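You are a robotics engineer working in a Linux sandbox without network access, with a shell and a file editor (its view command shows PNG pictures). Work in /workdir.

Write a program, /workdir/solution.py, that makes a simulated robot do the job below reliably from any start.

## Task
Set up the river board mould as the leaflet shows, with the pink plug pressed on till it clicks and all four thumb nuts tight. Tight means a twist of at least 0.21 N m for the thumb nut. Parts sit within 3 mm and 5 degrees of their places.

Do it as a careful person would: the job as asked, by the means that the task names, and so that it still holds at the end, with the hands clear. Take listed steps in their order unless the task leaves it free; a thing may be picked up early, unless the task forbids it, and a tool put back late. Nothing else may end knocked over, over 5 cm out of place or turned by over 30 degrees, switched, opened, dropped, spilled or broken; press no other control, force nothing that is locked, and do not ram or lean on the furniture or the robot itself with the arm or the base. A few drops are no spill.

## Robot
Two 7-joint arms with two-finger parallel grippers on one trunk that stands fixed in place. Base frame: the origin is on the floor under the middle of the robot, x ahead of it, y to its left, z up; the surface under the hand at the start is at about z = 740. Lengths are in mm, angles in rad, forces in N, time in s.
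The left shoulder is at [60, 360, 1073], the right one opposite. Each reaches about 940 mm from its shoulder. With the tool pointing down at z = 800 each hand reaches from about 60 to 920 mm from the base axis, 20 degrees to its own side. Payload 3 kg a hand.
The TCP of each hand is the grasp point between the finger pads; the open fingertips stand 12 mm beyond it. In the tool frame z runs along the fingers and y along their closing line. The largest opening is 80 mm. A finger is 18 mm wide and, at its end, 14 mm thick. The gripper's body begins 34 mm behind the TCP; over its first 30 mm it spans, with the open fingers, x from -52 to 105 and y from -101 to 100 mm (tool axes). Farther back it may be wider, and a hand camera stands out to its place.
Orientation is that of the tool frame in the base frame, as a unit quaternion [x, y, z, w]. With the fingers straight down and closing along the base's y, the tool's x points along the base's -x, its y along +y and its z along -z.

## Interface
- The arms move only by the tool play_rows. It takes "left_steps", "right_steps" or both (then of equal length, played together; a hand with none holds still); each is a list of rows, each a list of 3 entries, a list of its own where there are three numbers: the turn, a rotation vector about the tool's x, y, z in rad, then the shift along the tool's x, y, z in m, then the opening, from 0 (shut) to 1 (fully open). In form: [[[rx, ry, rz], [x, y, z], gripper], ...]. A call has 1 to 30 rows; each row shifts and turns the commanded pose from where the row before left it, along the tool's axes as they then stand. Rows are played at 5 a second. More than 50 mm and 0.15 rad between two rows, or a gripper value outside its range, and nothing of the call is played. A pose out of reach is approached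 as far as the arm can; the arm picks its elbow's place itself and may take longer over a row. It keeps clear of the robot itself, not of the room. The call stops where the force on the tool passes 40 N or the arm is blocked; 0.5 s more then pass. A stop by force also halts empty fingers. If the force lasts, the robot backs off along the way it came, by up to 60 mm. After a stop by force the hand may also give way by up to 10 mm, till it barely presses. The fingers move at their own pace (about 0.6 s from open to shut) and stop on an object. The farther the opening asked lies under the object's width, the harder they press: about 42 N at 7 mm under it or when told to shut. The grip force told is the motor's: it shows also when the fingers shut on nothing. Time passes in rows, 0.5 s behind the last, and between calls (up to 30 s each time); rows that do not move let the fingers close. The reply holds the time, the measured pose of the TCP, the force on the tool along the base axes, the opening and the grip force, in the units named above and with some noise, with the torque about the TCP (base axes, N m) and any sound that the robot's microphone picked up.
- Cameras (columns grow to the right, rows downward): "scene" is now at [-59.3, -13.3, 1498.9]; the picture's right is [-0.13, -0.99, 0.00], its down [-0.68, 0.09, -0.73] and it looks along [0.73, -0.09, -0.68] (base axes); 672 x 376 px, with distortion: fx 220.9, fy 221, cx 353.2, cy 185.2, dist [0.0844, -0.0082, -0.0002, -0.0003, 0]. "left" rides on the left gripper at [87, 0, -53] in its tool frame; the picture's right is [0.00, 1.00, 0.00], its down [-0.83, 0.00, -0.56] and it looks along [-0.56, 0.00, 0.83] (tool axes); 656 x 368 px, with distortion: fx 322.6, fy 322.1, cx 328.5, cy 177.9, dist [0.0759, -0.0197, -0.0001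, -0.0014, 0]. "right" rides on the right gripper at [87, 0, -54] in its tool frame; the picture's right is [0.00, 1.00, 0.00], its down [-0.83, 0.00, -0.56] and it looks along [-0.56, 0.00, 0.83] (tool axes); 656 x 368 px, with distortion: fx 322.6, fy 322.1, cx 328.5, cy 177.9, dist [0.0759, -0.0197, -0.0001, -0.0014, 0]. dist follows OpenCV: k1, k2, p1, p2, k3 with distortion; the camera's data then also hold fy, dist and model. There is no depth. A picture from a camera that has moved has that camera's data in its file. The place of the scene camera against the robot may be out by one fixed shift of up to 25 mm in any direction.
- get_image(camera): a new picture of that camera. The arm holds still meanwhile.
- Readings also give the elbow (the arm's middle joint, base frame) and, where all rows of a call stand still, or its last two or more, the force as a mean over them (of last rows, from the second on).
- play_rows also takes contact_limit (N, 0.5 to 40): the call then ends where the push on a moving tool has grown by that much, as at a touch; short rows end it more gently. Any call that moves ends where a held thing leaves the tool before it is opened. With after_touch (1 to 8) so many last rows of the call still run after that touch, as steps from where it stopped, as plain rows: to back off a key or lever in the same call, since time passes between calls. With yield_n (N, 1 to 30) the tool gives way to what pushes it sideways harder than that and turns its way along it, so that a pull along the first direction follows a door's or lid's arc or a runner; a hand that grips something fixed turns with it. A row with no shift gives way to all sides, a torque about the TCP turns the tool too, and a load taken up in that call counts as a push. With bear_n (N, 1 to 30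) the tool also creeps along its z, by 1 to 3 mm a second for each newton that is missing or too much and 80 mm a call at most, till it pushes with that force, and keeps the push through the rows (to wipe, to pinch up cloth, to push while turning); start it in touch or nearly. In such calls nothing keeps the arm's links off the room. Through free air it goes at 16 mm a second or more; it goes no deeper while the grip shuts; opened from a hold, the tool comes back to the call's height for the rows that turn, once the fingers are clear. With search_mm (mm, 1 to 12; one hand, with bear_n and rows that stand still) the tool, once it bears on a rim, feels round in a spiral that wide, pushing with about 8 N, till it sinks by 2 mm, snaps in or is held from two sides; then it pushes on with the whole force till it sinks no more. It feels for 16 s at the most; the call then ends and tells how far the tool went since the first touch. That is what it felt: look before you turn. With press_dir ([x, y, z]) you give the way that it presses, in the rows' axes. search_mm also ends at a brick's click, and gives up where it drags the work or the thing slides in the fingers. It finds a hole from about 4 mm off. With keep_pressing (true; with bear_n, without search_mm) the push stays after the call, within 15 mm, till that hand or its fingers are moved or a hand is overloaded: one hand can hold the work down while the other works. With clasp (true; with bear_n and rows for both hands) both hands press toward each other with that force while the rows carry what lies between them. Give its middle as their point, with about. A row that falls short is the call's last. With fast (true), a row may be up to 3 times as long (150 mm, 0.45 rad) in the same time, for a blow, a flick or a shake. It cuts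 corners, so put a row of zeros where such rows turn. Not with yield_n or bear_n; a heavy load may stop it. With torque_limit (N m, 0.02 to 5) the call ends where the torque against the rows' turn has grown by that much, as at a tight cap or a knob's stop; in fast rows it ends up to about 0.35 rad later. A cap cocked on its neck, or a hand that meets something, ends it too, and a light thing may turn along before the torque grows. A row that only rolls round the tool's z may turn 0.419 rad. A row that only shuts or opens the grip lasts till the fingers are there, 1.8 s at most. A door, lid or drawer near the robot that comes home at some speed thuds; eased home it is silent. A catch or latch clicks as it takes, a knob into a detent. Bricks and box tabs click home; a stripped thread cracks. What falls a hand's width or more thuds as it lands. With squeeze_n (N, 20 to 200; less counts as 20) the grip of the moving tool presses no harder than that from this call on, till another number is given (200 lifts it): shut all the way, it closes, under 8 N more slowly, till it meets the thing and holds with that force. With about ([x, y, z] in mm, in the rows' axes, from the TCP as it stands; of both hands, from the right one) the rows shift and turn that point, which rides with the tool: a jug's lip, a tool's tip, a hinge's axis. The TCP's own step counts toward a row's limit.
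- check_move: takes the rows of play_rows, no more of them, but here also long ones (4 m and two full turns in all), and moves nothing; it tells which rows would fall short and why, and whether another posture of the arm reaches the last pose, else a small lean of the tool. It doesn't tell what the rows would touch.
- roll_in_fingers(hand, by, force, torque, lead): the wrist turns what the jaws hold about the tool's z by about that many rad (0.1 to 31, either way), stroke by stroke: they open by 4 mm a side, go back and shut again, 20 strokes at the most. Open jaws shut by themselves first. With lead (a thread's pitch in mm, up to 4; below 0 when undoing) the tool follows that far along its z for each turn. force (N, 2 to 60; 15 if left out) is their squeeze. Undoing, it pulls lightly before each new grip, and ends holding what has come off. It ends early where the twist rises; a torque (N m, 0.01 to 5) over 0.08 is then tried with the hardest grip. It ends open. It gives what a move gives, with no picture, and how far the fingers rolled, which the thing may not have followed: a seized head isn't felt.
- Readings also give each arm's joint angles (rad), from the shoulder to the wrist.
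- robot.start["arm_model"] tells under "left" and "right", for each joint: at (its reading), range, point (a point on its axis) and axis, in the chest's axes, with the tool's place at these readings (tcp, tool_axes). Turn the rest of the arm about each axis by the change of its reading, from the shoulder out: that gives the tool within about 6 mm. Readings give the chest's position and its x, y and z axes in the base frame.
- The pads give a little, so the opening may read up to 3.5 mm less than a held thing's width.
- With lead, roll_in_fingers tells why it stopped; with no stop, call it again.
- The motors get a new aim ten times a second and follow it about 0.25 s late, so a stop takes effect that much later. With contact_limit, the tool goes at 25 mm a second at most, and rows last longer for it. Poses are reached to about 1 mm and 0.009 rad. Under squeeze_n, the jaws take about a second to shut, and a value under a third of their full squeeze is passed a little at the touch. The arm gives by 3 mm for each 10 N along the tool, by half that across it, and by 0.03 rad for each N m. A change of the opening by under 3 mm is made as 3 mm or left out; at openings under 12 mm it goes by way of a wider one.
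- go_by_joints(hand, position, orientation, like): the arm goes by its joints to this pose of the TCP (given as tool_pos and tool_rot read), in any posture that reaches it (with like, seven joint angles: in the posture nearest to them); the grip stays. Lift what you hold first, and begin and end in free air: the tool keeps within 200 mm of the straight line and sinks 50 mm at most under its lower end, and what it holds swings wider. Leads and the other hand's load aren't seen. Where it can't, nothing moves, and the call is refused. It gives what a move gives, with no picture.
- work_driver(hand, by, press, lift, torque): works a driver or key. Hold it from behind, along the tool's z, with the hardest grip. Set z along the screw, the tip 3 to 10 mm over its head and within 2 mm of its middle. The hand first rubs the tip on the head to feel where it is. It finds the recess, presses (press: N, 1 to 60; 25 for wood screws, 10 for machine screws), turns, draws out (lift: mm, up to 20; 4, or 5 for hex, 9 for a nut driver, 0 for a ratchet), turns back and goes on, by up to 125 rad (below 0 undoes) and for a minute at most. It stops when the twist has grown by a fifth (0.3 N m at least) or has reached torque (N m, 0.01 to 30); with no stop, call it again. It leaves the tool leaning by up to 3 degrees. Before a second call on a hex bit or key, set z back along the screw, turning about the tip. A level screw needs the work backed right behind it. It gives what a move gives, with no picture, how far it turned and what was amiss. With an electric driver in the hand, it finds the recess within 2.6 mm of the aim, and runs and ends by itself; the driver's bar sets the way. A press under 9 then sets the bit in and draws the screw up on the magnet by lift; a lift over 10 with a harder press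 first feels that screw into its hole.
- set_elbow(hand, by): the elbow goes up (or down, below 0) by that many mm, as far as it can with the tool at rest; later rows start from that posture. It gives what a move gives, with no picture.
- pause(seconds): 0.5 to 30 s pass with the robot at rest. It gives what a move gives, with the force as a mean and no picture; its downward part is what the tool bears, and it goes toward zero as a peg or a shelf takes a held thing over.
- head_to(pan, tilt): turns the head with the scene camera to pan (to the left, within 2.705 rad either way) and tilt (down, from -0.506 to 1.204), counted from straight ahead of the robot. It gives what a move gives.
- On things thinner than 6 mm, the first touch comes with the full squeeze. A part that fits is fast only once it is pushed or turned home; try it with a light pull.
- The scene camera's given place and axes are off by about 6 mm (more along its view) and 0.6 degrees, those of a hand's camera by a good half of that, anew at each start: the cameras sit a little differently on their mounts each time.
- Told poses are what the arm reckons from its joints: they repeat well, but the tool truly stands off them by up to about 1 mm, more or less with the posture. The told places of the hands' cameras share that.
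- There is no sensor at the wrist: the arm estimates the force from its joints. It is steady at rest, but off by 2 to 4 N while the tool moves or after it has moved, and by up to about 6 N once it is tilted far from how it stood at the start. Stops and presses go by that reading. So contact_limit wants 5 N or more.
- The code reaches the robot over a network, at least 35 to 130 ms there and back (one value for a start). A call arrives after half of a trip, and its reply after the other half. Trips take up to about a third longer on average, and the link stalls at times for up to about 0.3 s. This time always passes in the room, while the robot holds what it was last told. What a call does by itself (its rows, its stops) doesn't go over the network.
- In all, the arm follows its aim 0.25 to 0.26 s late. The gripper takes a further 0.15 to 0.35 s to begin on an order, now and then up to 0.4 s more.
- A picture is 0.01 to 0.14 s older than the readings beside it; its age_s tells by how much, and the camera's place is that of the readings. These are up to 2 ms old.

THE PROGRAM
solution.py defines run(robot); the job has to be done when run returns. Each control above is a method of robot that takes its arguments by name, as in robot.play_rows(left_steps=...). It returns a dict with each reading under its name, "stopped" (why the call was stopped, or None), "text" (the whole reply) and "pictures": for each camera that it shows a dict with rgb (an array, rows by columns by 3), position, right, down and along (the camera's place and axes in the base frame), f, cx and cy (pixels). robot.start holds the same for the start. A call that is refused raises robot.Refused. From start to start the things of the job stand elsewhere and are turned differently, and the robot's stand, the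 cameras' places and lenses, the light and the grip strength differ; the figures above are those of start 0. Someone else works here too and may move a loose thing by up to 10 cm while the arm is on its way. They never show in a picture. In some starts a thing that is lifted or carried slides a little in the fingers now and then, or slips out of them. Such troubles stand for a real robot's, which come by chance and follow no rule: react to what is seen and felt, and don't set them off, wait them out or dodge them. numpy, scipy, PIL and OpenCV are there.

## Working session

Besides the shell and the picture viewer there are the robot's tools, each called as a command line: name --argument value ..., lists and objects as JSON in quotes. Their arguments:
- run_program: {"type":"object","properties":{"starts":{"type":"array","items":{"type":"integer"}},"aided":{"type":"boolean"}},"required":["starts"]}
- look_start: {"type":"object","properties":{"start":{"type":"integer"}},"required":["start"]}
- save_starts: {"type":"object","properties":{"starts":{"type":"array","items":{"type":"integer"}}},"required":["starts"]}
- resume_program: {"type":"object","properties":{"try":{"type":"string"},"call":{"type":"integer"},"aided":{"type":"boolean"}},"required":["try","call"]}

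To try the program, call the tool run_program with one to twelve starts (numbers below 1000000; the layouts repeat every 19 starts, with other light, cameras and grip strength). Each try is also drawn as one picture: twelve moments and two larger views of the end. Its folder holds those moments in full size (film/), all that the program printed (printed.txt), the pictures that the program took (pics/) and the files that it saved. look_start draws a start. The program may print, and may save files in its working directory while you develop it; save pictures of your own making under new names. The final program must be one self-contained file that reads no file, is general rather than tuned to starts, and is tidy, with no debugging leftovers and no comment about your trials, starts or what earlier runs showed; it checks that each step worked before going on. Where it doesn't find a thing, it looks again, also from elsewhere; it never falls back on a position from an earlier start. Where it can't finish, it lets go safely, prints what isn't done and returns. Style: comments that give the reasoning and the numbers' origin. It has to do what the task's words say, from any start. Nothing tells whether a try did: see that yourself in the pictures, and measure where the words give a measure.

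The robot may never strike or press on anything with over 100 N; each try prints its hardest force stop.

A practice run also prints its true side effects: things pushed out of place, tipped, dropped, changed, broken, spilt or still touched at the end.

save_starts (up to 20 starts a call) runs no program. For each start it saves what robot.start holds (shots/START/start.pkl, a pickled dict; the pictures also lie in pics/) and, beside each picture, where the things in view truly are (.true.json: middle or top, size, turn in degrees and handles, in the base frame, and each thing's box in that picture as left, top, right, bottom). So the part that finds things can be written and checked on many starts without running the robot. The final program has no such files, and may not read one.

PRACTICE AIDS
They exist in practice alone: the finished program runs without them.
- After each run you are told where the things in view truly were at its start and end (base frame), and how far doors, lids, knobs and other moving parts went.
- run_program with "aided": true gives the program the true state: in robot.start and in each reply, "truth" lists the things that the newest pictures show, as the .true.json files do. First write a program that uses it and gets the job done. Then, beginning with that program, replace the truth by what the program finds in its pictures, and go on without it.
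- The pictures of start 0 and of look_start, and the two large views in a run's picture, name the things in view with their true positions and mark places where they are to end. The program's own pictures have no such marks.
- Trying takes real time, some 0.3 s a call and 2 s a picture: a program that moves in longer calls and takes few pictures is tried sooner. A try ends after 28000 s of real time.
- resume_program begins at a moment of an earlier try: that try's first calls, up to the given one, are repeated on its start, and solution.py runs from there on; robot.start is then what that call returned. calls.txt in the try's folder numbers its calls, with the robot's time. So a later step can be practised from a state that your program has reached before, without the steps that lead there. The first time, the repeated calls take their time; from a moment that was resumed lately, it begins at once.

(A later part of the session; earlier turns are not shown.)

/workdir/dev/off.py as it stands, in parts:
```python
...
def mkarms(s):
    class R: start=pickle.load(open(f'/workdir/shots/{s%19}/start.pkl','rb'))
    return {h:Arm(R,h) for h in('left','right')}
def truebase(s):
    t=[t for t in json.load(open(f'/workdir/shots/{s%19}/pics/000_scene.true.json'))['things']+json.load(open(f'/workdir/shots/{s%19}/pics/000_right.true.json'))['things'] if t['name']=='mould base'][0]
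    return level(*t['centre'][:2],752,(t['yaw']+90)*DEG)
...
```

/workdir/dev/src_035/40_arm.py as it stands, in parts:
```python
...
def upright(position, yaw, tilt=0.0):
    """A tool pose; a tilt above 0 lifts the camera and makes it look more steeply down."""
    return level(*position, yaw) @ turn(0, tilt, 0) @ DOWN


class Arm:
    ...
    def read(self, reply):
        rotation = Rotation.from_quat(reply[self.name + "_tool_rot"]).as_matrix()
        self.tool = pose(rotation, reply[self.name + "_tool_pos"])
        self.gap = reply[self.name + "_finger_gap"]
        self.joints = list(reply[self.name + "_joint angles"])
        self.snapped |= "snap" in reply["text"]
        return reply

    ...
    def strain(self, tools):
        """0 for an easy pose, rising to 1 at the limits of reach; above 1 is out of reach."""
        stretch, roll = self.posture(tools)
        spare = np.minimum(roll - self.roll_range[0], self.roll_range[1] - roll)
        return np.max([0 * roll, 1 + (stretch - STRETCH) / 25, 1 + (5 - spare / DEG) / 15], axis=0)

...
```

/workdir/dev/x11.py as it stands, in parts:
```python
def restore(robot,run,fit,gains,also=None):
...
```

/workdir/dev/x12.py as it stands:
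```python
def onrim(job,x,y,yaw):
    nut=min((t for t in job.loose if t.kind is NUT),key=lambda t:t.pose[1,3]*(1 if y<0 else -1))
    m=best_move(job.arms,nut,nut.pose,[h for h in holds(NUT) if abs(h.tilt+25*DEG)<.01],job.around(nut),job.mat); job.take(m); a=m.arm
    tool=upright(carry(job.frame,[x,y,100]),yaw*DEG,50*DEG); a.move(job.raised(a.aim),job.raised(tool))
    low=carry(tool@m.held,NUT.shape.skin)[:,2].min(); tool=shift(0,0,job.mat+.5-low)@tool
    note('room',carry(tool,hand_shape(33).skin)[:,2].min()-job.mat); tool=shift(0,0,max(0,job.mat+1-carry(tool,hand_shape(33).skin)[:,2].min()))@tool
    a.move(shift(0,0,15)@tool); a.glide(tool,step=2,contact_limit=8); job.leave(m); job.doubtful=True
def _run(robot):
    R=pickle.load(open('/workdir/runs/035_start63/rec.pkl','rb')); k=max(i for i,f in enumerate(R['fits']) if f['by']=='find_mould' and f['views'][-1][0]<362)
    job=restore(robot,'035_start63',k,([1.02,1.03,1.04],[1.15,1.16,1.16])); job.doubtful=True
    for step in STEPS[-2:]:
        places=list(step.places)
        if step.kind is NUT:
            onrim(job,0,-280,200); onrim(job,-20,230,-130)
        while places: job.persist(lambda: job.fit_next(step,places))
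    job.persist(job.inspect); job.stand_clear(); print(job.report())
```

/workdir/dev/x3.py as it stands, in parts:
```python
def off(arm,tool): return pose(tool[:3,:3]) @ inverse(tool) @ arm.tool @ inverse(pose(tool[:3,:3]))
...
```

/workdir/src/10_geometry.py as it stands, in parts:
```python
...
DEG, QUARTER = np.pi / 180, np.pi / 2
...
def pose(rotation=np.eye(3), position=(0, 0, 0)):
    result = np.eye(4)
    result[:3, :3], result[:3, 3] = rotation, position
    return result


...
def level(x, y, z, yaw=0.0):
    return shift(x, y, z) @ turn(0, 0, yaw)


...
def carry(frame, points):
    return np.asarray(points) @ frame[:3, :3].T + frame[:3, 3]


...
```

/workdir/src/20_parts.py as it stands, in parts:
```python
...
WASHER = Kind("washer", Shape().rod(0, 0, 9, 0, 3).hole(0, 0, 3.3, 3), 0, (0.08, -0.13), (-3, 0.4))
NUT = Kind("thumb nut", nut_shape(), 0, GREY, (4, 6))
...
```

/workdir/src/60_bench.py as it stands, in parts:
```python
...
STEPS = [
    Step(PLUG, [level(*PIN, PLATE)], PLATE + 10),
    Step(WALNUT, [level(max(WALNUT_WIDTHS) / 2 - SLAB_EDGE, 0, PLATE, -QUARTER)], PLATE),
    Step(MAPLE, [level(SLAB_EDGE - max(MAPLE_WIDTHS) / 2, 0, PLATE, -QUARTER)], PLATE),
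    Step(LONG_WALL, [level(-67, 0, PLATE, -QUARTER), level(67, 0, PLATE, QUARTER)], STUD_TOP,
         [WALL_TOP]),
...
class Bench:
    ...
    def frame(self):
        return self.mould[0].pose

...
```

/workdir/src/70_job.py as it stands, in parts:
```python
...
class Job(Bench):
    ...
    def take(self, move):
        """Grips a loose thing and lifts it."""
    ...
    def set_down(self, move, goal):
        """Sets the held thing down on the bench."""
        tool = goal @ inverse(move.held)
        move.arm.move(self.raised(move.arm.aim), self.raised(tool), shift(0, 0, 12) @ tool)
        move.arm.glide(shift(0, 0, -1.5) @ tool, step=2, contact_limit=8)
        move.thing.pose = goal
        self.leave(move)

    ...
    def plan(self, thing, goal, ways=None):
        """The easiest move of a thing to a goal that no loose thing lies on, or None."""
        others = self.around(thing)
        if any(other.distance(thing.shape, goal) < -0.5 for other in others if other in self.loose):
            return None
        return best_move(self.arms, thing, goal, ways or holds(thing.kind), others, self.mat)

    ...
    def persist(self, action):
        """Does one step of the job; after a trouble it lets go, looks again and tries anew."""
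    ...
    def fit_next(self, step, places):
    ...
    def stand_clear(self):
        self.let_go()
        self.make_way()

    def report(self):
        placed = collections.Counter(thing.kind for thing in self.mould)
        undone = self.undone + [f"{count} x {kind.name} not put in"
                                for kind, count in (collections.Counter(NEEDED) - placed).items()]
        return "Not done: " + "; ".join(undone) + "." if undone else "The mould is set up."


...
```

```bash
cd /workdir; sed -n 1,2p runs/038_start63/log.txt | sed 's/  */ /g' | cut -c1-150; ls runs/036_start63 runs/038_start63; awk '$1>=360 && $1<=366' runs/036_start63/calls.txt runs/038_start63/calls.txt; grep -n "^36[12] " runs/035_start63/log.txt | sed 's/  */ /g' | cut -c1-260
```

```text
1 paus {seconds: 0.5} t 741.1 [ 733.6 -305.9 974.4] F [-0.1 0.1 -0.1] J [-0.1 0.6 0.2] gap 80.1 0.2 
2 play {right: 6} t 742.9 [ 715.1 -432.8 975.3] F [ 2.2 -0.1 -0.7] J [-0.2 0.5 0.1] gap 80.1 0.1 
runs/036_start63:
calls.txt
film
film.png
log.txt
pics
printed.txt
rec.pkl
solution.py

runs/038_start63:
calls.txt
film
film.png
log.txt
pics
printed.txt
rec.pkl
solution.py
360 733.0 s play_rows
361 733.1 s get_image
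362 736.3 s play_rows
363 737.4 s pause
364 739.5 s play_rows
365 739.6 s get_image
366 743.2 s play_rows
360 733.0 s play_rows
361 733.1 s get_image
362 737.8 s play_rows
363 739.8 s play_rows
364 739.9 s get_image
365 741.1 s pause
366 742.9 s play_rows
590:361 image right
594:362 play {right: 20} t 736.3 [ 757.2 -281.6 886.8] F [ 1.1 0.2 -1. ] J [-0. 0.7 0.2] gap 0.0 28.8 stopped in row 13 (right hand): the held thing left the tool; the commanded pose is now the measured one heard: thud
```

```bash
cd /workdir; grep -n -B1 "fit 135 " runs/035_start63/log.txt | cut -c1-70; python3 - <<'E'
s=open('/workdir/dev/x12.py').read()
s=s[:s.index('def _run')]+'''def _run(robot):
    job=restore(robot,'035_start63',135,([1.02,1.03,1.04],[1.15,1.16,1.16]))
    try:
        w=min((t for t in job.loose if t.kind is WASHER),key=lambda t:t.pose[1,3]+t.pose[0,3]); m=job.plan(w,job.frame@level(25,-179,0)); job.take(m); job.set_down(m,m.goal)
        job.doubtful=True
        for step in STEPS[-2:]:
            places=list(step.places)
            if step.kind is NUT:
                onrim(job,0,-280,200); onrim(job,-20,230,-130)
            while places: job.persist(lambda: job.fit_next(step,places))
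        job.persist(job.inspect)
    except Trouble as e: job.undone.append(str(e))
    job.stand_clear(); print(job.report())
'''
open('/workdir/dev/x12.py','w').write(s)
E
cat > dev/h14.py <<'E'
exec(open('/workdir/dev/off.py').read())
A=mkarms(63); B=truebase(63)
for h,x,y in(('right',0,-280),('left',-20,230)):
    print(h,[yaw for yaw in range(-180,180,20) if max(A[h].strain(upright(carry(B,[x,y,z]),yaw*DEG,50*DEG)) for z in(14,135))<.8])
E
python3 dev/h14.py
```

```text
577-353 image right
578:  fit 135 find_mould mould base 12 sup 0.98 [-0.04  0.16  0.33 -0.
right [-180, -140, -120, -100, -80, 60, 80, 100, 120, 140, 160]
left [-180, -160, -140, -120, -100, 60, 80, 100, 160]
```

```bash
cd /workdir; cat dev/build.sh; cat dev/x12.py; cat dev/x11.py; wc -l src/*.py
```

```text
#!/bin/bash
# concatenates src/*.py (and an optional experiment file) into solution.py
cd /workdir
python3 - "$@" <<'P'
import glob,sys
parts=[open(f).read().strip('\n') for f in sorted(glob.glob('src/*.py'))+sys.argv[1:]]
open('solution.py','w').write('\n\n\n'.join(parts)+'\n')
P
python3 -m py_compile solution.py && wc -l solution.py
(cd /tmp && python3 -c "import runpy; runpy.run_path('/workdir/solution.py')['run']" && echo imports ok); python3 -m pyflakes solution.py 2>/dev/null | head
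def onrim(job,x,y,yaw):
    nut=min((t for t in job.loose if t.kind is NUT),key=lambda t:t.pose[1,3]*(1 if y<0 else -1))
    m=best_move(job.arms,nut,nut.pose,[h for h in holds(NUT) if abs(h.tilt+25*DEG)<.01],job.around(nut),job.mat); job.take(m); a=m.arm
    tool=upright(carry(job.frame,[x,y,100]),yaw*DEG,50*DEG); a.move(job.raised(a.aim),job.raised(tool))
    low=carry(tool@m.held,NUT.shape.skin)[:,2].min(); tool=shift(0,0,job.mat+.5-low)@tool
    note('room',carry(tool,hand_shape(33).skin)[:,2].min()-job.mat); tool=shift(0,0,max(0,job.mat+1-carry(tool,hand_shape(33).skin)[:,2].min()))@tool
    a.move(shift(0,0,15)@tool); a.glide(tool,step=2,contact_limit=8); job.leave(m); job.doubtful=True
def _run(robot):
    job=restore(robot,'035_start63',135,([1.02,1.03,1.04],[1.15,1.16,1.16]))
    try:
        w=min((t for t in job.loose if t.kind is WASHER),key=lambda t:t.pose[1,3]+t.pose[0,3]); m=job.plan(w,job.frame@level(25,-179,0)); job.take(m); job.set_down(m,m.goal)
        job.doubtful=True
        for step in STEPS[-2:]:
            places=list(step.places)
            if step.kind is NUT:
                onrim(job,0,-280,200); onrim(job,-20,230,-130)
            while places: job.persist(lambda: job.fit_next(step,places))
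        job.persist(job.inspect)
    except Trouble as e: job.undone.append(str(e))
    job.stand_clear(); print(job.report())
def restore(robot,run,fit,gains,also=None):
    s=int(run.split('start')[1]); R=pickle.load(open('/workdir/runs/%s/rec.pkl'%run,'rb')); first=pickle.load(open('/workdir/shots/%d/start.pkl'%(s%19),'rb'))
    now=dict(robot.pause(seconds=0.5)); robot.start=dict(first,**now); robot.start['arm_model']=first['arm_model']; STATE['last']=robot.start
    job=Job(robot); K={k.name:k for k in [BASE,STICK,FENCE,*NEEDED]}; ids={v['id']:v['arm'] for v in R['views']}
    mounts={ids[i]:m for f in R['fits'] for i,m,_ in f['views']}
    for a,g in zip(job.arms,gains): a.mount=mounts[a.name]; a.first_joints=list(first[a.name+'_joint angles']); a.gain=np.array(g,np.float32)
    f=R['fits'][fit]; job.mould=[Thing(K[n],f['motion']@p) for n,p in f['group']]; T=[Thing(K[n],p) for n,p in f['others']]
    job.fixed=[t for t in T if t.kind in(STICK,FENCE)]; job.loose=[t for t in T if t not in job.fixed]; job.fences=np.array([210,545,545.])
    for t in list(job.loose):
        if norm((inverse(job.frame)@t.pose)[:2,3])<100: job.loose.remove(t); job.mould.append(t)
    job.doubtful=False
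    return job
   19 src/00_head.py
  186 src/10_geometry.py
  157 src/20_parts.py
  265 src/30_vision.py
  134 src/35_search.py
  188 src/40_arm.py
  110 src/50_plan.py
  211 src/60_bench.py
  511 src/70_job.py
 1781 total
```

```bash
cd /workdir; cat src/00_head.py src/10_geometry.py src/20_parts.py
```

```text
"""Sets up the river board mould as its leaflet shows.

The hand cameras find the parts by their outlines. Each part is then taken, seen again in the
fingers together with the mould, lowered by feel and checked where it lies. After any trouble the
robot lets go, looks over the bench anew and repeats the step.
"""

import collections
import contextlib
import copy
import functools
import itertools

import cv2
import numpy as np
from numpy.linalg import inv as inverse, norm
from scipy.optimize import linear_sum_assignment
from scipy.spatial.transform import Rotation

# ---------------------------------------------------------------- geometry
# Poses are 4 x 4 matrices; lengths are in mm and angles in rad.

DEG, QUARTER = np.pi / 180, np.pi / 2
UP = np.array([0.0, 0.0, 1.0])
FAR = 35.0                                  # distances between bodies are told up to this


def pose(rotation=np.eye(3), position=(0, 0, 0)):
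    result = np.eye(4)
    result[:3, :3], result[:3, 3] = rotation, position
    return result


def shift(x, y, z):
    return pose(position=(x, y, z))


def turn(x, y, z):
    """The pose that turns by a rotation vector."""
    return pose(cv2.Rodrigues(np.array([x, y, z], float))[0])


def level(x, y, z, yaw=0.0):
    return shift(x, y, z) @ turn(0, 0, yaw)


def from_twist(twist):
    return shift(*twist[:3]) @ turn(*twist[3:])


def to_twist(frame):
    return np.r_[frame[:3, 3], Rotation.from_matrix(frame[:3, :3]).as_rotvec()]


def carry(frame, points):
    return np.asarray(points) @ frame[:3, :3].T + frame[:3, 3]


def yaw_of(frame):
    return np.arctan2(frame[1, 0] - frame[0, 1], frame[0, 0] + frame[1, 1])


def lean_of(frame):
    return np.arccos(np.clip(frame[2, 2], -1, 1))


def wrap(angle, period=2 * np.pi):
    return (angle + period / 2) % period - period / 2


def dot(a, b):
    return np.sum(a * b, axis=-1)


def unit(vectors):
    return vectors / np.maximum(norm(vectors, axis=-1, keepdims=True), 1e-9)


def rectangle(x0, x1, y0, y1):
    return np.array([[x0, y0], [x1, y0], [x1, y1], [x0, y1]], float)


def circle(x, y, radius, count):
    angles = np.arange(count) * 2 * np.pi / count
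    return np.c_[x + radius * np.cos(angles), y + radius * np.sin(angles)]


def along(a, b, step):
    """Points about a step apart between a and b, none at the corners themselves."""
    count = max(1, round(norm(b - a) / step))
    return a + np.outer((np.arange(count) + 0.5) / count, b - a)


class Shape:
    """A rigid body: the edges that a camera sees of it, and convex solids that fill it."""

    def __init__(self):
        # An edge sample: its place and direction, the normals of its two faces, the ways
        # across these faces, and how far the picture may differ from the model there.
        self.edges = np.zeros((0, 7, 3))
        self.rods = []                      # cylinders, whose outline depends on the view
        self.solids = []                    # (normals, offsets): inside, normals . p < offsets
        self.bounds, self.radius = None, 0  # the box (in that form) and the ball round them all
        self.skin = np.zeros((0, 3))        # points round their sides and in their middles

    def add_edge(self, points, direction, normals, ways, slack=0.0):
        rest = np.array([direction, *normals, *ways, [slack, 0, 0]], float)
        rows = [np.vstack([point, rest]) for point in points]
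        self.edges = np.concatenate([self.edges, rows])

    def outline(self, polygon, z0, z1, step=3.0, bottom=True):
        """The edges of an upright prism; the polygon runs anticlockwise."""
        ring = np.c_[polygon, np.zeros(len(polygon))]
        sides = np.roll(ring, -1, axis=0) - ring
        outward = unit(np.cross(sides, UP))
        rise, width = UP * (z1 - z0), np.ptp(polygon, axis=0).min()
        for i, (start, side, out) in enumerate(zip(ring, sides, outward)):
            points = along(start, start + side, step)
            self.add_edge(points + UP * z1, unit(side), (UP, out), (-out * width, -rise))
            if bottom:                      # the shadow under a thing blurs its lower edge
                self.add_edge(points + UP * z0, unit(side), (-UP, out), (-out * width, rise), 0.5)
            if np.cross(unit(sides[i - 1]), unit(side))[2] > 0.7:
                self.add_edge(along(start + UP * z0, start + UP * z1, step), UP,
                              (outward[i - 1], out), (-sides[i - 1], side))
        return self

    def fill(self, polygon, z0, z1, upper=None):
        """A convex solid that hides things and takes up room; it tapers to an upper polygon."""
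        low, high = (np.c_[ring, np.full(len(ring), z)] for ring, z in
                     ((polygon, z0), (polygon if upper is None else upper, z1)))
        outward = unit(np.cross(np.roll(low, -1, axis=0) - low, high - low))
        self.solids.append((np.vstack([outward, UP, -UP]), np.r_[dot(outward, low), z1, -z0]))
        for ring in np.linspace(low, high, 2 + int((z1 - z0) / 6)):
            rim = [along(a, b, 6) for a, b in zip(ring, np.roll(ring, -1, axis=0))]
            self.skin = np.vstack([self.skin, ring, *rim])
        self.skin = np.vstack([self.skin, (low + high).mean(axis=0) / 2])
        axes = np.vstack([np.eye(3), -np.eye(3)])
        self.bounds = axes, (self.skin @ axes.T).max(axis=0)
        self.radius = norm(self.skin, axis=1).max()
        return self

    def box(self, length, width, z0, z1, bottom=True):
        polygon = rectangle(-length / 2, length / 2, -width / 2, width / 2)
        return self.outline(polygon, z0, z1, bottom=bottom).fill(polygon, z0, z1)

    def rod(self, x, y, radius, z0, z1, top=True, bottom=True, slack=0.0):
        count, rise = max(12, int(3.5 * radius)), UP * (z1 - z0)
        for out in np.c_[circle(0, 0, 1, count), np.zeros(count)]:
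            point, direction, across = out * radius + [x, y, 0], np.cross(UP, out), -out * radius
            if top:
                self.add_edge([point + UP * z1], direction, (UP, out), (across, -rise), slack)
            if bottom:
                self.add_edge([point + UP * z0], direction, (-UP, out), (across, rise), 0.5)
        self.rods.append((x, y, radius, z0, z1, slack))
        return self.fill(circle(x, y, radius, 12), z0, z1)

    def far_rim(self, x, y, radius, z, slack):
        """Of the end of a rod that is rounded or chamfered only the far side shows as an edge."""
        for out in np.c_[circle(0, 0, 1, 24), np.zeros(24)]:
            self.add_edge([out * radius + [x, y, z]], np.cross(UP, out), (-out, -out),
                          (-2 * radius * out, -2 * radius * out), slack)
        return self

    def hole(self, x, y, radius, z):
        for out in np.c_[circle(0, 0, 1, 16), np.zeros(16)]:
            self.add_edge([out * radius + [x, y, z]], np.cross(out, UP), (UP, UP),
                          (2 * radius * out, -2 * radius * out))
        return self

    def seen_from(self, eye):
        """The edge samples that face an eye (given in the body's own frame)."""
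        sight = unit(eye - self.edges[:, 0])
        facing = dot(self.edges[:, 2:4], sight[:, None])
        samples = [self.edges[facing.max(axis=1) > 0.03]]
        for x, y, radius, z0, z1, slack in self.rods:
            distance = np.hypot(eye[0] - x, eye[1] - y)
            for side in (-1, 1) if distance > 1.5 * radius else ():
                angle = np.arctan2(eye[1] - y, eye[0] - x) + side * np.arccos(radius / distance)
                out = np.array([np.cos(angle), np.sin(angle), 0])
                foot, toward = out * radius + [x, y, 0], side * np.cross(out, UP)
                rest = [UP, toward, -toward, -2 * radius * out, -2 * radius * out, [slack, 0, 0]]
                samples.append([[point, *rest] for point in
                                along(foot + UP * (z0 + 0.5), foot + UP * (z1 - 0.5), 2.0)])
        return np.concatenate(samples)

    def hides(self, eye, points, margin):
        """Which points lie behind the body, grown by a margin, as seen from the eye."""
        def crossed(rays, normals, offsets):
            rate, room = rays @ normals.T, offsets + margin - normals @ eye
            cut = room / np.where(abs(rate) < 1e-9, 1e-9, rate)
            enter = np.where(rate < -1e-9, cut, 0).max(axis=1)
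            return enter < np.minimum(np.where(rate > -1e-9, cut, 1).min(axis=1), 1)

        hidden = crossed(points - eye, *self.bounds)
        if hidden.any():
            rays = points[hidden] - eye
            hidden[hidden] = np.any([crossed(rays, *solid) for solid in self.solids], axis=0)
        return hidden

    def distance(self, points):
        """About how far the nearest of the points is from the body; below 0 inside it."""
        normals, offsets = self.bounds
        points = points[(points @ normals.T - offsets).max(axis=1) < FAR]
        return min([FAR] + [(points @ normals.T - offsets).max(axis=1).min()
                            for normals, offsets in self.solids if len(points)])
# ---------------------------------------------------------------- the kit
# Sizes were measured in close pictures of the parts. A part's frame lies in the middle of its
# underside, with x along it. The mould's frame lies under the middle of its base, on the mat:
# x runs from the side marked FRONT to the back, y to the left.

PLATE, WALL_TOP, BAR_TOP, STUD_TOP = 20.0, 56.0, 66.0, 81.0     # heights over the mat
STUDS = [(x, y) for y in (55, -55) for x in (-67, 67)]
PIN = (0, -90)
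PAD = 9.0                                   # half a finger's width
TIP = 12.0                                  # the fingertips stand this far beyond the TCP
FINGERTIPS = np.c_[rectangle(-PAD, PAD, -14.5, 14.5), np.full(4, TIP)]   # their corners when shut
# The slabs' widths, every 6 mm along them.
MAPLE_WIDTHS = [37.9, 37.4, 36.4, 35.2, 33.6, 31.9, 30.4, 29.5, 29.0, 29.4, 30.1, 31.4, 32.8,
                34.0, 35.0, 35.6, 36.0, 36.1, 36.1, 36.4, 37.0, 37.9, 39.0, 40.3, 41.4, 42.2,
                42.4, 41.9, 40.9, 39.4, 37.7, 36.1, 34.7, 33.6, 33.2, 33.0, 33.0]
WALNUT_WIDTHS = [33.2, 32.4, 31.7, 31.4, 31.6, 31.8, 31.9, 31.9, 31.7, 31.3, 30.8, 30.3, 30.3,
                 30.7, 31.7, 33.1, 34.8, 36.7, 38.6, 39.9, 40.7, 40.8, 40.5, 39.9, 39.1, 38.4,
                 38.1, 38.0, 38.2, 38.2, 38.2, 37.9, 37.1, 35.9, 34.2, 32.5, 31.0]


def base_shape():
    """A plate on low feet. Of a stud's chamfered end only the far rim shows as a sharp edge."""
    shape = Shape().box(160, 280, 3.3, PLATE)
    for x, y in STUDS:
        shape.rod(x, y, 3, PLATE, STUD_TOP - 1, top=False, bottom=False)
        shape.far_rim(x, y, 3, STUD_TOP - 0.9, 0.15)
    return shape.rod(*PIN, 4, PLATE, PLATE + 9, top=False, bottom=False)


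def long_wall_shape():
    """Its two grooves face +y."""
    near, far = 109.2, 122.8
    half = [(140, -10), (140, 10), (far, 10), (far, 4), (near, 4), (near, 10)]
    shape = Shape().outline(np.array(half + [(-x, y) for x, y in half[::-1]]), 0, 36)
    for x0, x1, y1 in (-140, 140, 4), (-140, -far, 10), (-near, near, 10), (far, 140, 10):
        shape.fill(rectangle(x0, x1, -10, y1), 0, 36)
    return shape.hole(-55, 0, 3.75, 36).hole(55, 0, 3.75, 36)


def slab_shape(widths, side):
    """Its wavy edge faces +y (side 1) or -y (side -1)."""
    x, half = np.linspace(-108, 108, len(widths)), max(widths) / 2
    wave = np.c_[x, side * (np.array(widths) - half)]
    polygon = np.vstack([[(-108, -side * half), (108, -side * half)], wave[::-1]])
    shape = Shape().outline(polygon[::side], 0, 20)
    for i in range(0, len(x) - 1, 3):
        piece = np.array([(x[i], -side * half), (x[i + 3], -side * half), wave[i + 3], wave[i]])
        shape.fill(piece[::side], 0, 20)
    return shape


def end_wall_shape():
    """Its edges are rounded, which makes it look a little smaller and blurs them."""
    shape = Shape().outline(rectangle(-61.8, 61.8, -5.85, 5.85), 0.2, 35.8)
    shape.edges[:, 6, 0] = 0.3
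    return shape.fill(rectangle(-62, 62, -6, 6), 0, 36)


def press_block_shape():
    """A bridge on two feet."""
    shape = Shape().outline(rectangle(-53, 53, -12, 12), 0, 16, bottom=False)
    for x0, x1, z0 in (-53, 53, 6), (-53, -29, 0), (29, 53, 0):
        shape.fill(rectangle(x0, x1, -12, 12), z0, 16)
    return shape


def plug_shape(squeezed):
    """Its top is rounded, so only the far rim shows. It is rubber, and narrower in a grip."""
    radius, slack = (8.6, 0.5) if squeezed else (9, 0.2)
    return Shape().rod(0, 0, radius, 0, 39.6, top=False, slack=slack).far_rim(0, 0, 8.9, 39.6, 0.2)


def nut_shape():
    """A knurled wheel on a narrow boss."""
    shape = Shape().rod(0, 0, 13.7, 5, 16, slack=0.25).hole(0, 0, 3.1, 16)
    return shape.rod(0, 0, 7, 0, 5, top=False, slack=0.25)


def finger_shape(gap, blur=0.0):
    """Both fingers in the tool frame: they are twice as thick at the roots as at the tips."""
    shape = Shape()
    for side in (-1, 1):
        root, tip = (rectangle(-half - blur, half + blur,
                               *sorted(side * (gap / 2 + y) for y in (-blur, thickness + blur)))
                     for half, thickness in ((PAD + 1.5, 28), (PAD, 14.5)))
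        shape.fill(root, -34, TIP + blur, tip)
    return shape


@functools.lru_cache(maxsize=None)
def hand_shape(gap):
    """The fingers, the gripper's body, the block on its one side and the camera with its strut."""
    shape = finger_shape(gap)
    for x0, x1, half, z in ((-21, 21, 101, -34), (-52, 0, 17, -46), (72, 106, 17, -44),
                            (0, 75, 17, -60)):
        shape.fill(rectangle(x0, x1, -half, half), -85, z)
    return shape


class Kind:
    """A kind of part.

    The period is the turn after which it looks the same (0: any turn). The hue is log(red / green)
    and log(blue / green) in pictures, give or take the cast. The tips are the heights on it down
    to which the fingertips may reach, the best one first.
    """

    def __init__(self, name, shape, period, hue=(0, 0), tips=(), cast=0.12):
        self.name, self.shape, self.period, self.tips = name, shape, period, tips
        self.hue, self.hue_spread = hue, cast + 0.25 * np.abs(hue)
        self.size = np.ptp(shape.skin, axis=0)
        self.turns = [turn(0, 0, yaw) for yaw in np.arange(0, 2 * np.pi - 1e-6, period or 15 * DEG)]
        self.facings = (0, np.pi) if period > np.pi else (0,)     # turned round, it may differ


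class Thing:
    def __init__(self, kind, frame):
        self.kind, self.shape, self.pose = kind, kind.shape, frame

    def moved(self, motion):
        return Thing(self.kind, motion @ self.pose)

    def distance(self, shape, frame):
        """About how far it is from another body; below 0 where the two overlap."""
        between = inverse(self.pose) @ frame
        if norm(between[:3, 3]) > self.shape.radius + shape.radius + FAR:
            return FAR
        return min(self.shape.distance(carry(between, shape.skin)),
                   shape.distance(carry(inverse(between), self.shape.skin)))


@contextlib.contextmanager
def supposed(thing, frame):
    """Lets a thing lie elsewhere for a while, in thought."""
    actual, thing.pose = thing.pose, frame
    yield
    thing.pose = actual


GREY, BLUE = (0.0, -0.03), (-0.56, 0.37)
WHITE = (225, 222, 215)                     # the base in a picture without a cast
BASE = Kind("mould base", base_shape(), 2 * np.pi, GREY, cast=0.3)    # sought before that is known
PLUG = Kind("plug", plug_shape(False), 0, (0.4, 0.15), (20, 25))
SQUEEZED_PLUG = Kind("plug", plug_shape(True), 0)
WALNUT = Kind("walnut slab", slab_shape(WALNUT_WIDTHS, 1), 2 * np.pi, (0.27, -0.17), (7, 9))
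MAPLE = Kind("maple slab", slab_shape(MAPLE_WIDTHS, -1), 2 * np.pi, (0.18, -0.34), (7, 9))
LONG_WALL = Kind("long wall", long_wall_shape(), 2 * np.pi, BLUE, (23, 25.5))
END_WALL = Kind("end wall", end_wall_shape(), np.pi, BLUE, (23, 25.5))
BLOCK = Kind("press block", press_block_shape(), np.pi, (0.2, -1.4), (4, 6))
# The room in which a block lies that has been shifted by up to 5 mm to either side.
STRAY_BLOCK = Kind("press block", Shape().box(106, 34, 0, 16), np.pi, tips=BLOCK.tips)
BAR = Kind("clamp bar", Shape().box(164, 24, 0, 10).hole(-67, 0, 4, 10).hole(67, 0, 4, 10),
           np.pi, GREY, (2, 4))
WASHER = Kind("washer", Shape().rod(0, 0, 9, 0, 3).hole(0, 0, 3.3, 3), 0, (0.08, -0.13), (-3, 0.4))
NUT = Kind("thumb nut", nut_shape(), 0, GREY, (4, 6))
STICK = Kind("stick", Shape().box(40, 8, 0, 8), np.pi, (0.25, -0.4))
FENCE = Kind("fence", Shape().fill(rectangle(0, 20, -600, 600), 0, 200), 0)
```

```bash
cd /workdir; cat src/60_bench.py
```

```text
# ---------------------------------------------------------------- the bench

SLAB_EDGE = 55.4            # the leaflet draws it at 56; this leaves the walls room to go down
BLOCK_Y = 55.5              # the bars lie at 55; turning the nuts draws the blocks a little inward
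SLAB_TOP = PLATE + 20
GROOVE = 116.0
BAR_PLACES = [level(0, y, WALL_TOP) for y in (55, -55)]
# The leaflet's steps: the part, its places in the mould's frame, the height at which it first
# meets the pin, stud, groove or walls that guide it, and the heights of sharp ledges on its way.
Step = collections.namedtuple("Step", "kind places entry ledges", defaults=[()])
STEPS = [
    Step(PLUG, [level(*PIN, PLATE)], PLATE + 10),
    Step(WALNUT, [level(max(WALNUT_WIDTHS) / 2 - SLAB_EDGE, 0, PLATE, -QUARTER)], PLATE),
    Step(MAPLE, [level(SLAB_EDGE - max(MAPLE_WIDTHS) / 2, 0, PLATE, -QUARTER)], PLATE),
    Step(LONG_WALL, [level(-67, 0, PLATE, -QUARTER), level(67, 0, PLATE, QUARTER)], STUD_TOP,
         [WALL_TOP]),
    Step(END_WALL, [level(0, y, PLATE) for y in (GROOVE, -GROOVE)], WALL_TOP, [WALL_TOP, SLAB_TOP]),
    Step(BLOCK, [level(0, y, SLAB_TOP) for y in (BLOCK_Y, -BLOCK_Y)], WALL_TOP),
    Step(BAR, BAR_PLACES, STUD_TOP),
    Step(WASHER, [level(x, y, BAR_TOP) for x, y in STUDS], STUD_TOP),
    Step(NUT, [level(x, y, BAR_TOP + 3) for x, y in STUDS], STUD_TOP),
]
NEEDED = {step.kind: len(step.places) for step in STEPS}
LARGE, SMALL = (LONG_WALL, MAPLE, WALNUT, BAR, END_WALL, BLOCK), (PLUG, NUT, WASHER)
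TABLE = 740.0               # about; the robot's description says so
# Each hand's looks over its side of the bench: how far out from the base's middle, from what
# distance, and the tool's inward yaw and tilt in degrees. They are turned widely against each
# other so that they show every part from several sides and bring out the camera's mount.
LOOKS = [(300, 300, 0, 10), (330, 300, 90, 10), (170, 300, 170, 25), (70, 260, 100, -5),
         (60, 260, -50, 10)]
# From one round of looks to the next they are moved ahead, outward and turned by this much.
# None takes the hand far beyond the kit, since the bench stands in a corner of the room.
ELSEWHERE = [(40, 0, 0), (0, 20, -25), (60, -40, 20), (-50, -20, -10)]


class Bench:
    """What is known of the things on the bench, and the looks that find it out."""

    def __init__(self, robot):
        self.robot = robot
        self.arms = [Arm(robot, name) for name in ("right", "left")]
        self.mould = []     # the base, then the parts that are in their places
        self.loose = []     # the parts that still lie about
        self.fixed = []     # what else the hands have to keep off
        self.fences = None  # how far a hand may go ahead, left and right, in the mould's frame
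        self.rounds = itertools.cycle(ELSEWHERE)

    @property
    def frame(self):
        return self.mould[0].pose

    @property
    def mat(self):
        return self.frame[2, 3] if self.mould else TABLE

    @property
    def parts(self):
        return self.mould + self.loose

    def around(self, thing=None):
        return [other for other in self.parts + self.fixed if other is not thing]

    def missing(self, kind):
        return NEEDED[kind] - sum(thing.kind is kind for thing in self.parts)

    def make_way(self, arm=None):
        """Readies one arm for work, with the other out of its way."""
        for other in self.arms:
            if other is not arm or arm.drift > 0.7:
                other.go_home()

    def arm_near(self, frame):
        """The arm on that side of the bench, ready for work."""
        arm = self.arms[int(frame[1, 3] > 0)]
        self.make_way(arm)
        return arm

    def look_over(self, looks):
        ahead, aside, turned = next(self.rounds)
        views = []
        for arm in self.arms:
            self.make_way(arm)
            arm.opening = FULL_OPENING
            for out, distance, yaw, tilt in looks:
                point = carry(self.frame, [ahead, arm.side * (out + aside), 20])
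                inward = -arm.side * (yaw + turned)
                views.append(arm.look_at(point, distance, inward * DEG, tilt * DEG))
        self.make_way()
        return views

    def find_base(self):
        """The head camera shows about where the base is; a hand's tells its height by its size."""
        pictures = self.robot.start["pictures"]
        for pan in (0.0, -0.6, 0.6, None):
            for _, rough in candidates(BASE, [View(None, pictures["scene"])],
                                       shift(600, 0, TABLE), (300, 600), 4, 1):
                view = self.arm_near(rough).look_at(rough[:3, 3] + [0, 0, 30], 400, 0, 10 * DEG)
                _, frame = max(
                    (found for z in range(-24, 41, 8) for found in
                     candidates(BASE, [view], shift(*rough[:2, 3], TABLE + z), (90, 90), 3, 1)),
                    key=lambda found: found[0])
                if plain(Fit([Thing(BASE, frame)], [view], [], lying(BASE, 3, 1, 4)), BASE):
                    self.mould = [Thing(BASE, frame)]
                    return view
            if pan is not None:
                self.make_way()
                self.robot.head_to(pan=pan, tilt=0.75)
                pictures = self.robot.get_image(camera="scene")["pictures"]
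        raise Trouble("the mould base is not to be seen")

    def balance_colours(self, views):
        """Sets each hand camera's gains by the base, which is white and as yet bare."""
        spots = carry(self.frame, np.c_[circle(0, 0, 50, 60), np.full(60, PLATE)])[None]
        for arm in self.arms:
            own = [(view, view.project(spots)) for view in views if view.arm is arm]
            colours = np.vstack([view.sample(at)[view.contains(at)] for view, at in own])
            if len(colours):
                arm.gain *= WHITE / np.median(colours, axis=0)

    def survey(self):
        """The first look at everything, which also tells how the hand cameras sit."""
        views = [self.find_base()]
        base = self.mould[0]
        base.pose = base.pose @ turn(0, 0, wrap(yaw_of(base.pose), np.pi) - yaw_of(base.pose))
        views += self.look_over(LOOKS)
        self.balance_colours(views)
        calibrate(views, self.mould, (5, 4, 2, 1.5))
        self.find_mould_anew(views)
        for kinds in (LARGE, SMALL):
            self.find_loose(kinds, views)
            calibrate(views, self.parts, (2, 1.5, 1.2, 1))
        self.note_surroundings(views)
        if any(map(self.missing, NEEDED)):
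            self.survey_again()

    def survey_again(self):
        """Keeps what still lies where it was, and looks for the rest."""
        views = self.look_over(LOOKS[:3])
        self.find_mould_anew(views)
        for thing in list(self.loose):
            fit = Fit([thing], views, self.around(), lying(thing.kind, 1.5, 1))
            thing.pose = fit.pose
            if not plain(fit, thing.kind):
                self.loose.remove(thing)
        self.find_loose(LARGE + SMALL, views)
        if any(map(self.missing, NEEDED)):
            views += self.look_over(LOOKS[2:])
            for kind in filter(self.missing, LARGE + SMALL):
                fallen = (find_on_rim(kind, views, self.frame, self.around())
                          if kind in (WASHER, NUT) else None)
                fallen = fallen or find_fallen(kind, views, self.frame, self.parts)
                if fallen:
                    self.loose.append(fallen)
        self.note_surroundings(views)

    def find_mould_anew(self, views):
        """Only the pin tells the base's ends apart, so both ways round are tried."""
        def fit_at(frame):
            group = [thing.moved(frame @ inverse(self.frame)) for thing in self.mould]
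            return Fit(group, views, self.loose, lying(BASE, 2, 1))

        for search in (False, True):
            frames = ([frame for _, frame in candidates(BASE, views, self.frame, (130, 130), 2, 3)]
                      if search else [self.frame])
            fit = max((fit_at(frame @ turn(0, 0, flip)) for frame in frames for flip in (0, np.pi)),
                      key=lambda fit: fit.support)
            if fit.support > 0.75:
                frame = level(*fit.pose[:2, 3], self.mat, yaw_of(fit.pose))
                self.move_mould(frame @ inverse(self.frame))
                return
        raise Trouble("the mould is not to be seen")

    def move_mould(self, motion):
        for thing in self.mould:
            thing.pose = motion @ thing.pose

    def find_loose(self, kinds, views):
        for kind in kinds:
            if self.missing(kind):
                self.loose += find(kind, self.missing(kind), views, self.frame, self.parts)

    def sticks_under(self, thing, views):
        """A bar lies across two sticks, 80 mm apart; a washer on one, whose way has to be seen."""
        ground = level(*thing.pose[:2, 3], self.mat, yaw_of(thing.pose))
        if thing.kind is BAR:
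            return [ground @ level(x, 0, 0, QUARTER) for x in (-40, 40)]
        return [frame for _, frame in candidates(STICK, views, ground, (6, 6), 1, 1)]

    def note_surroundings(self, views):
        """The sticks under the bars and washers, and fences round the kit.

        The leaflet leans behind the kit and the room's wall may be beside it; the pictures do not
        tell how far off. So a hand keeps within 100 mm, half its width, of the kit as it lay at
        first. For a part that has come to lie farther out it may go only as far as it has to.
        """
        self.fixed = [thing for thing in self.fixed if thing.kind is STICK]
        for thing in self.loose:
            height = thing.pose[2, 3] - self.mat - STICK.size[2]
            if (thing.kind in (BAR, WASHER) and abs(height) < 3 and lean_of(thing.pose) < 2 * DEG
                    and all(thing.distance(stick.shape, stick.pose) > 4 for stick in self.fixed)):
                self.fixed += [Thing(STICK, frame) for frame in self.sticks_under(thing, views)]
        first = self.fences is None
        limits = [] if first else [self.fences]
        for thing in self.parts:
            x, y, _ = carry(inverse(self.frame) @ thing.pose, thing.shape.skin).T
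            aside = 100 if first or thing.kind.period else 45     # at a round part it can turn
            limits.append([x.max() + 25, y.max() + aside, aside - y.min()])
        self.fences = np.max(limits, axis=0)
        for distance, yaw, lean in zip(self.fences, (0, QUARTER, -QUARTER), (15 * DEG, 0, 0)):
            self.fixed.append(Thing(FENCE, self.frame @ turn(0, 0, yaw) @ shift(distance, 0, 0)
                                    @ turn(0, lean, 0)))
```

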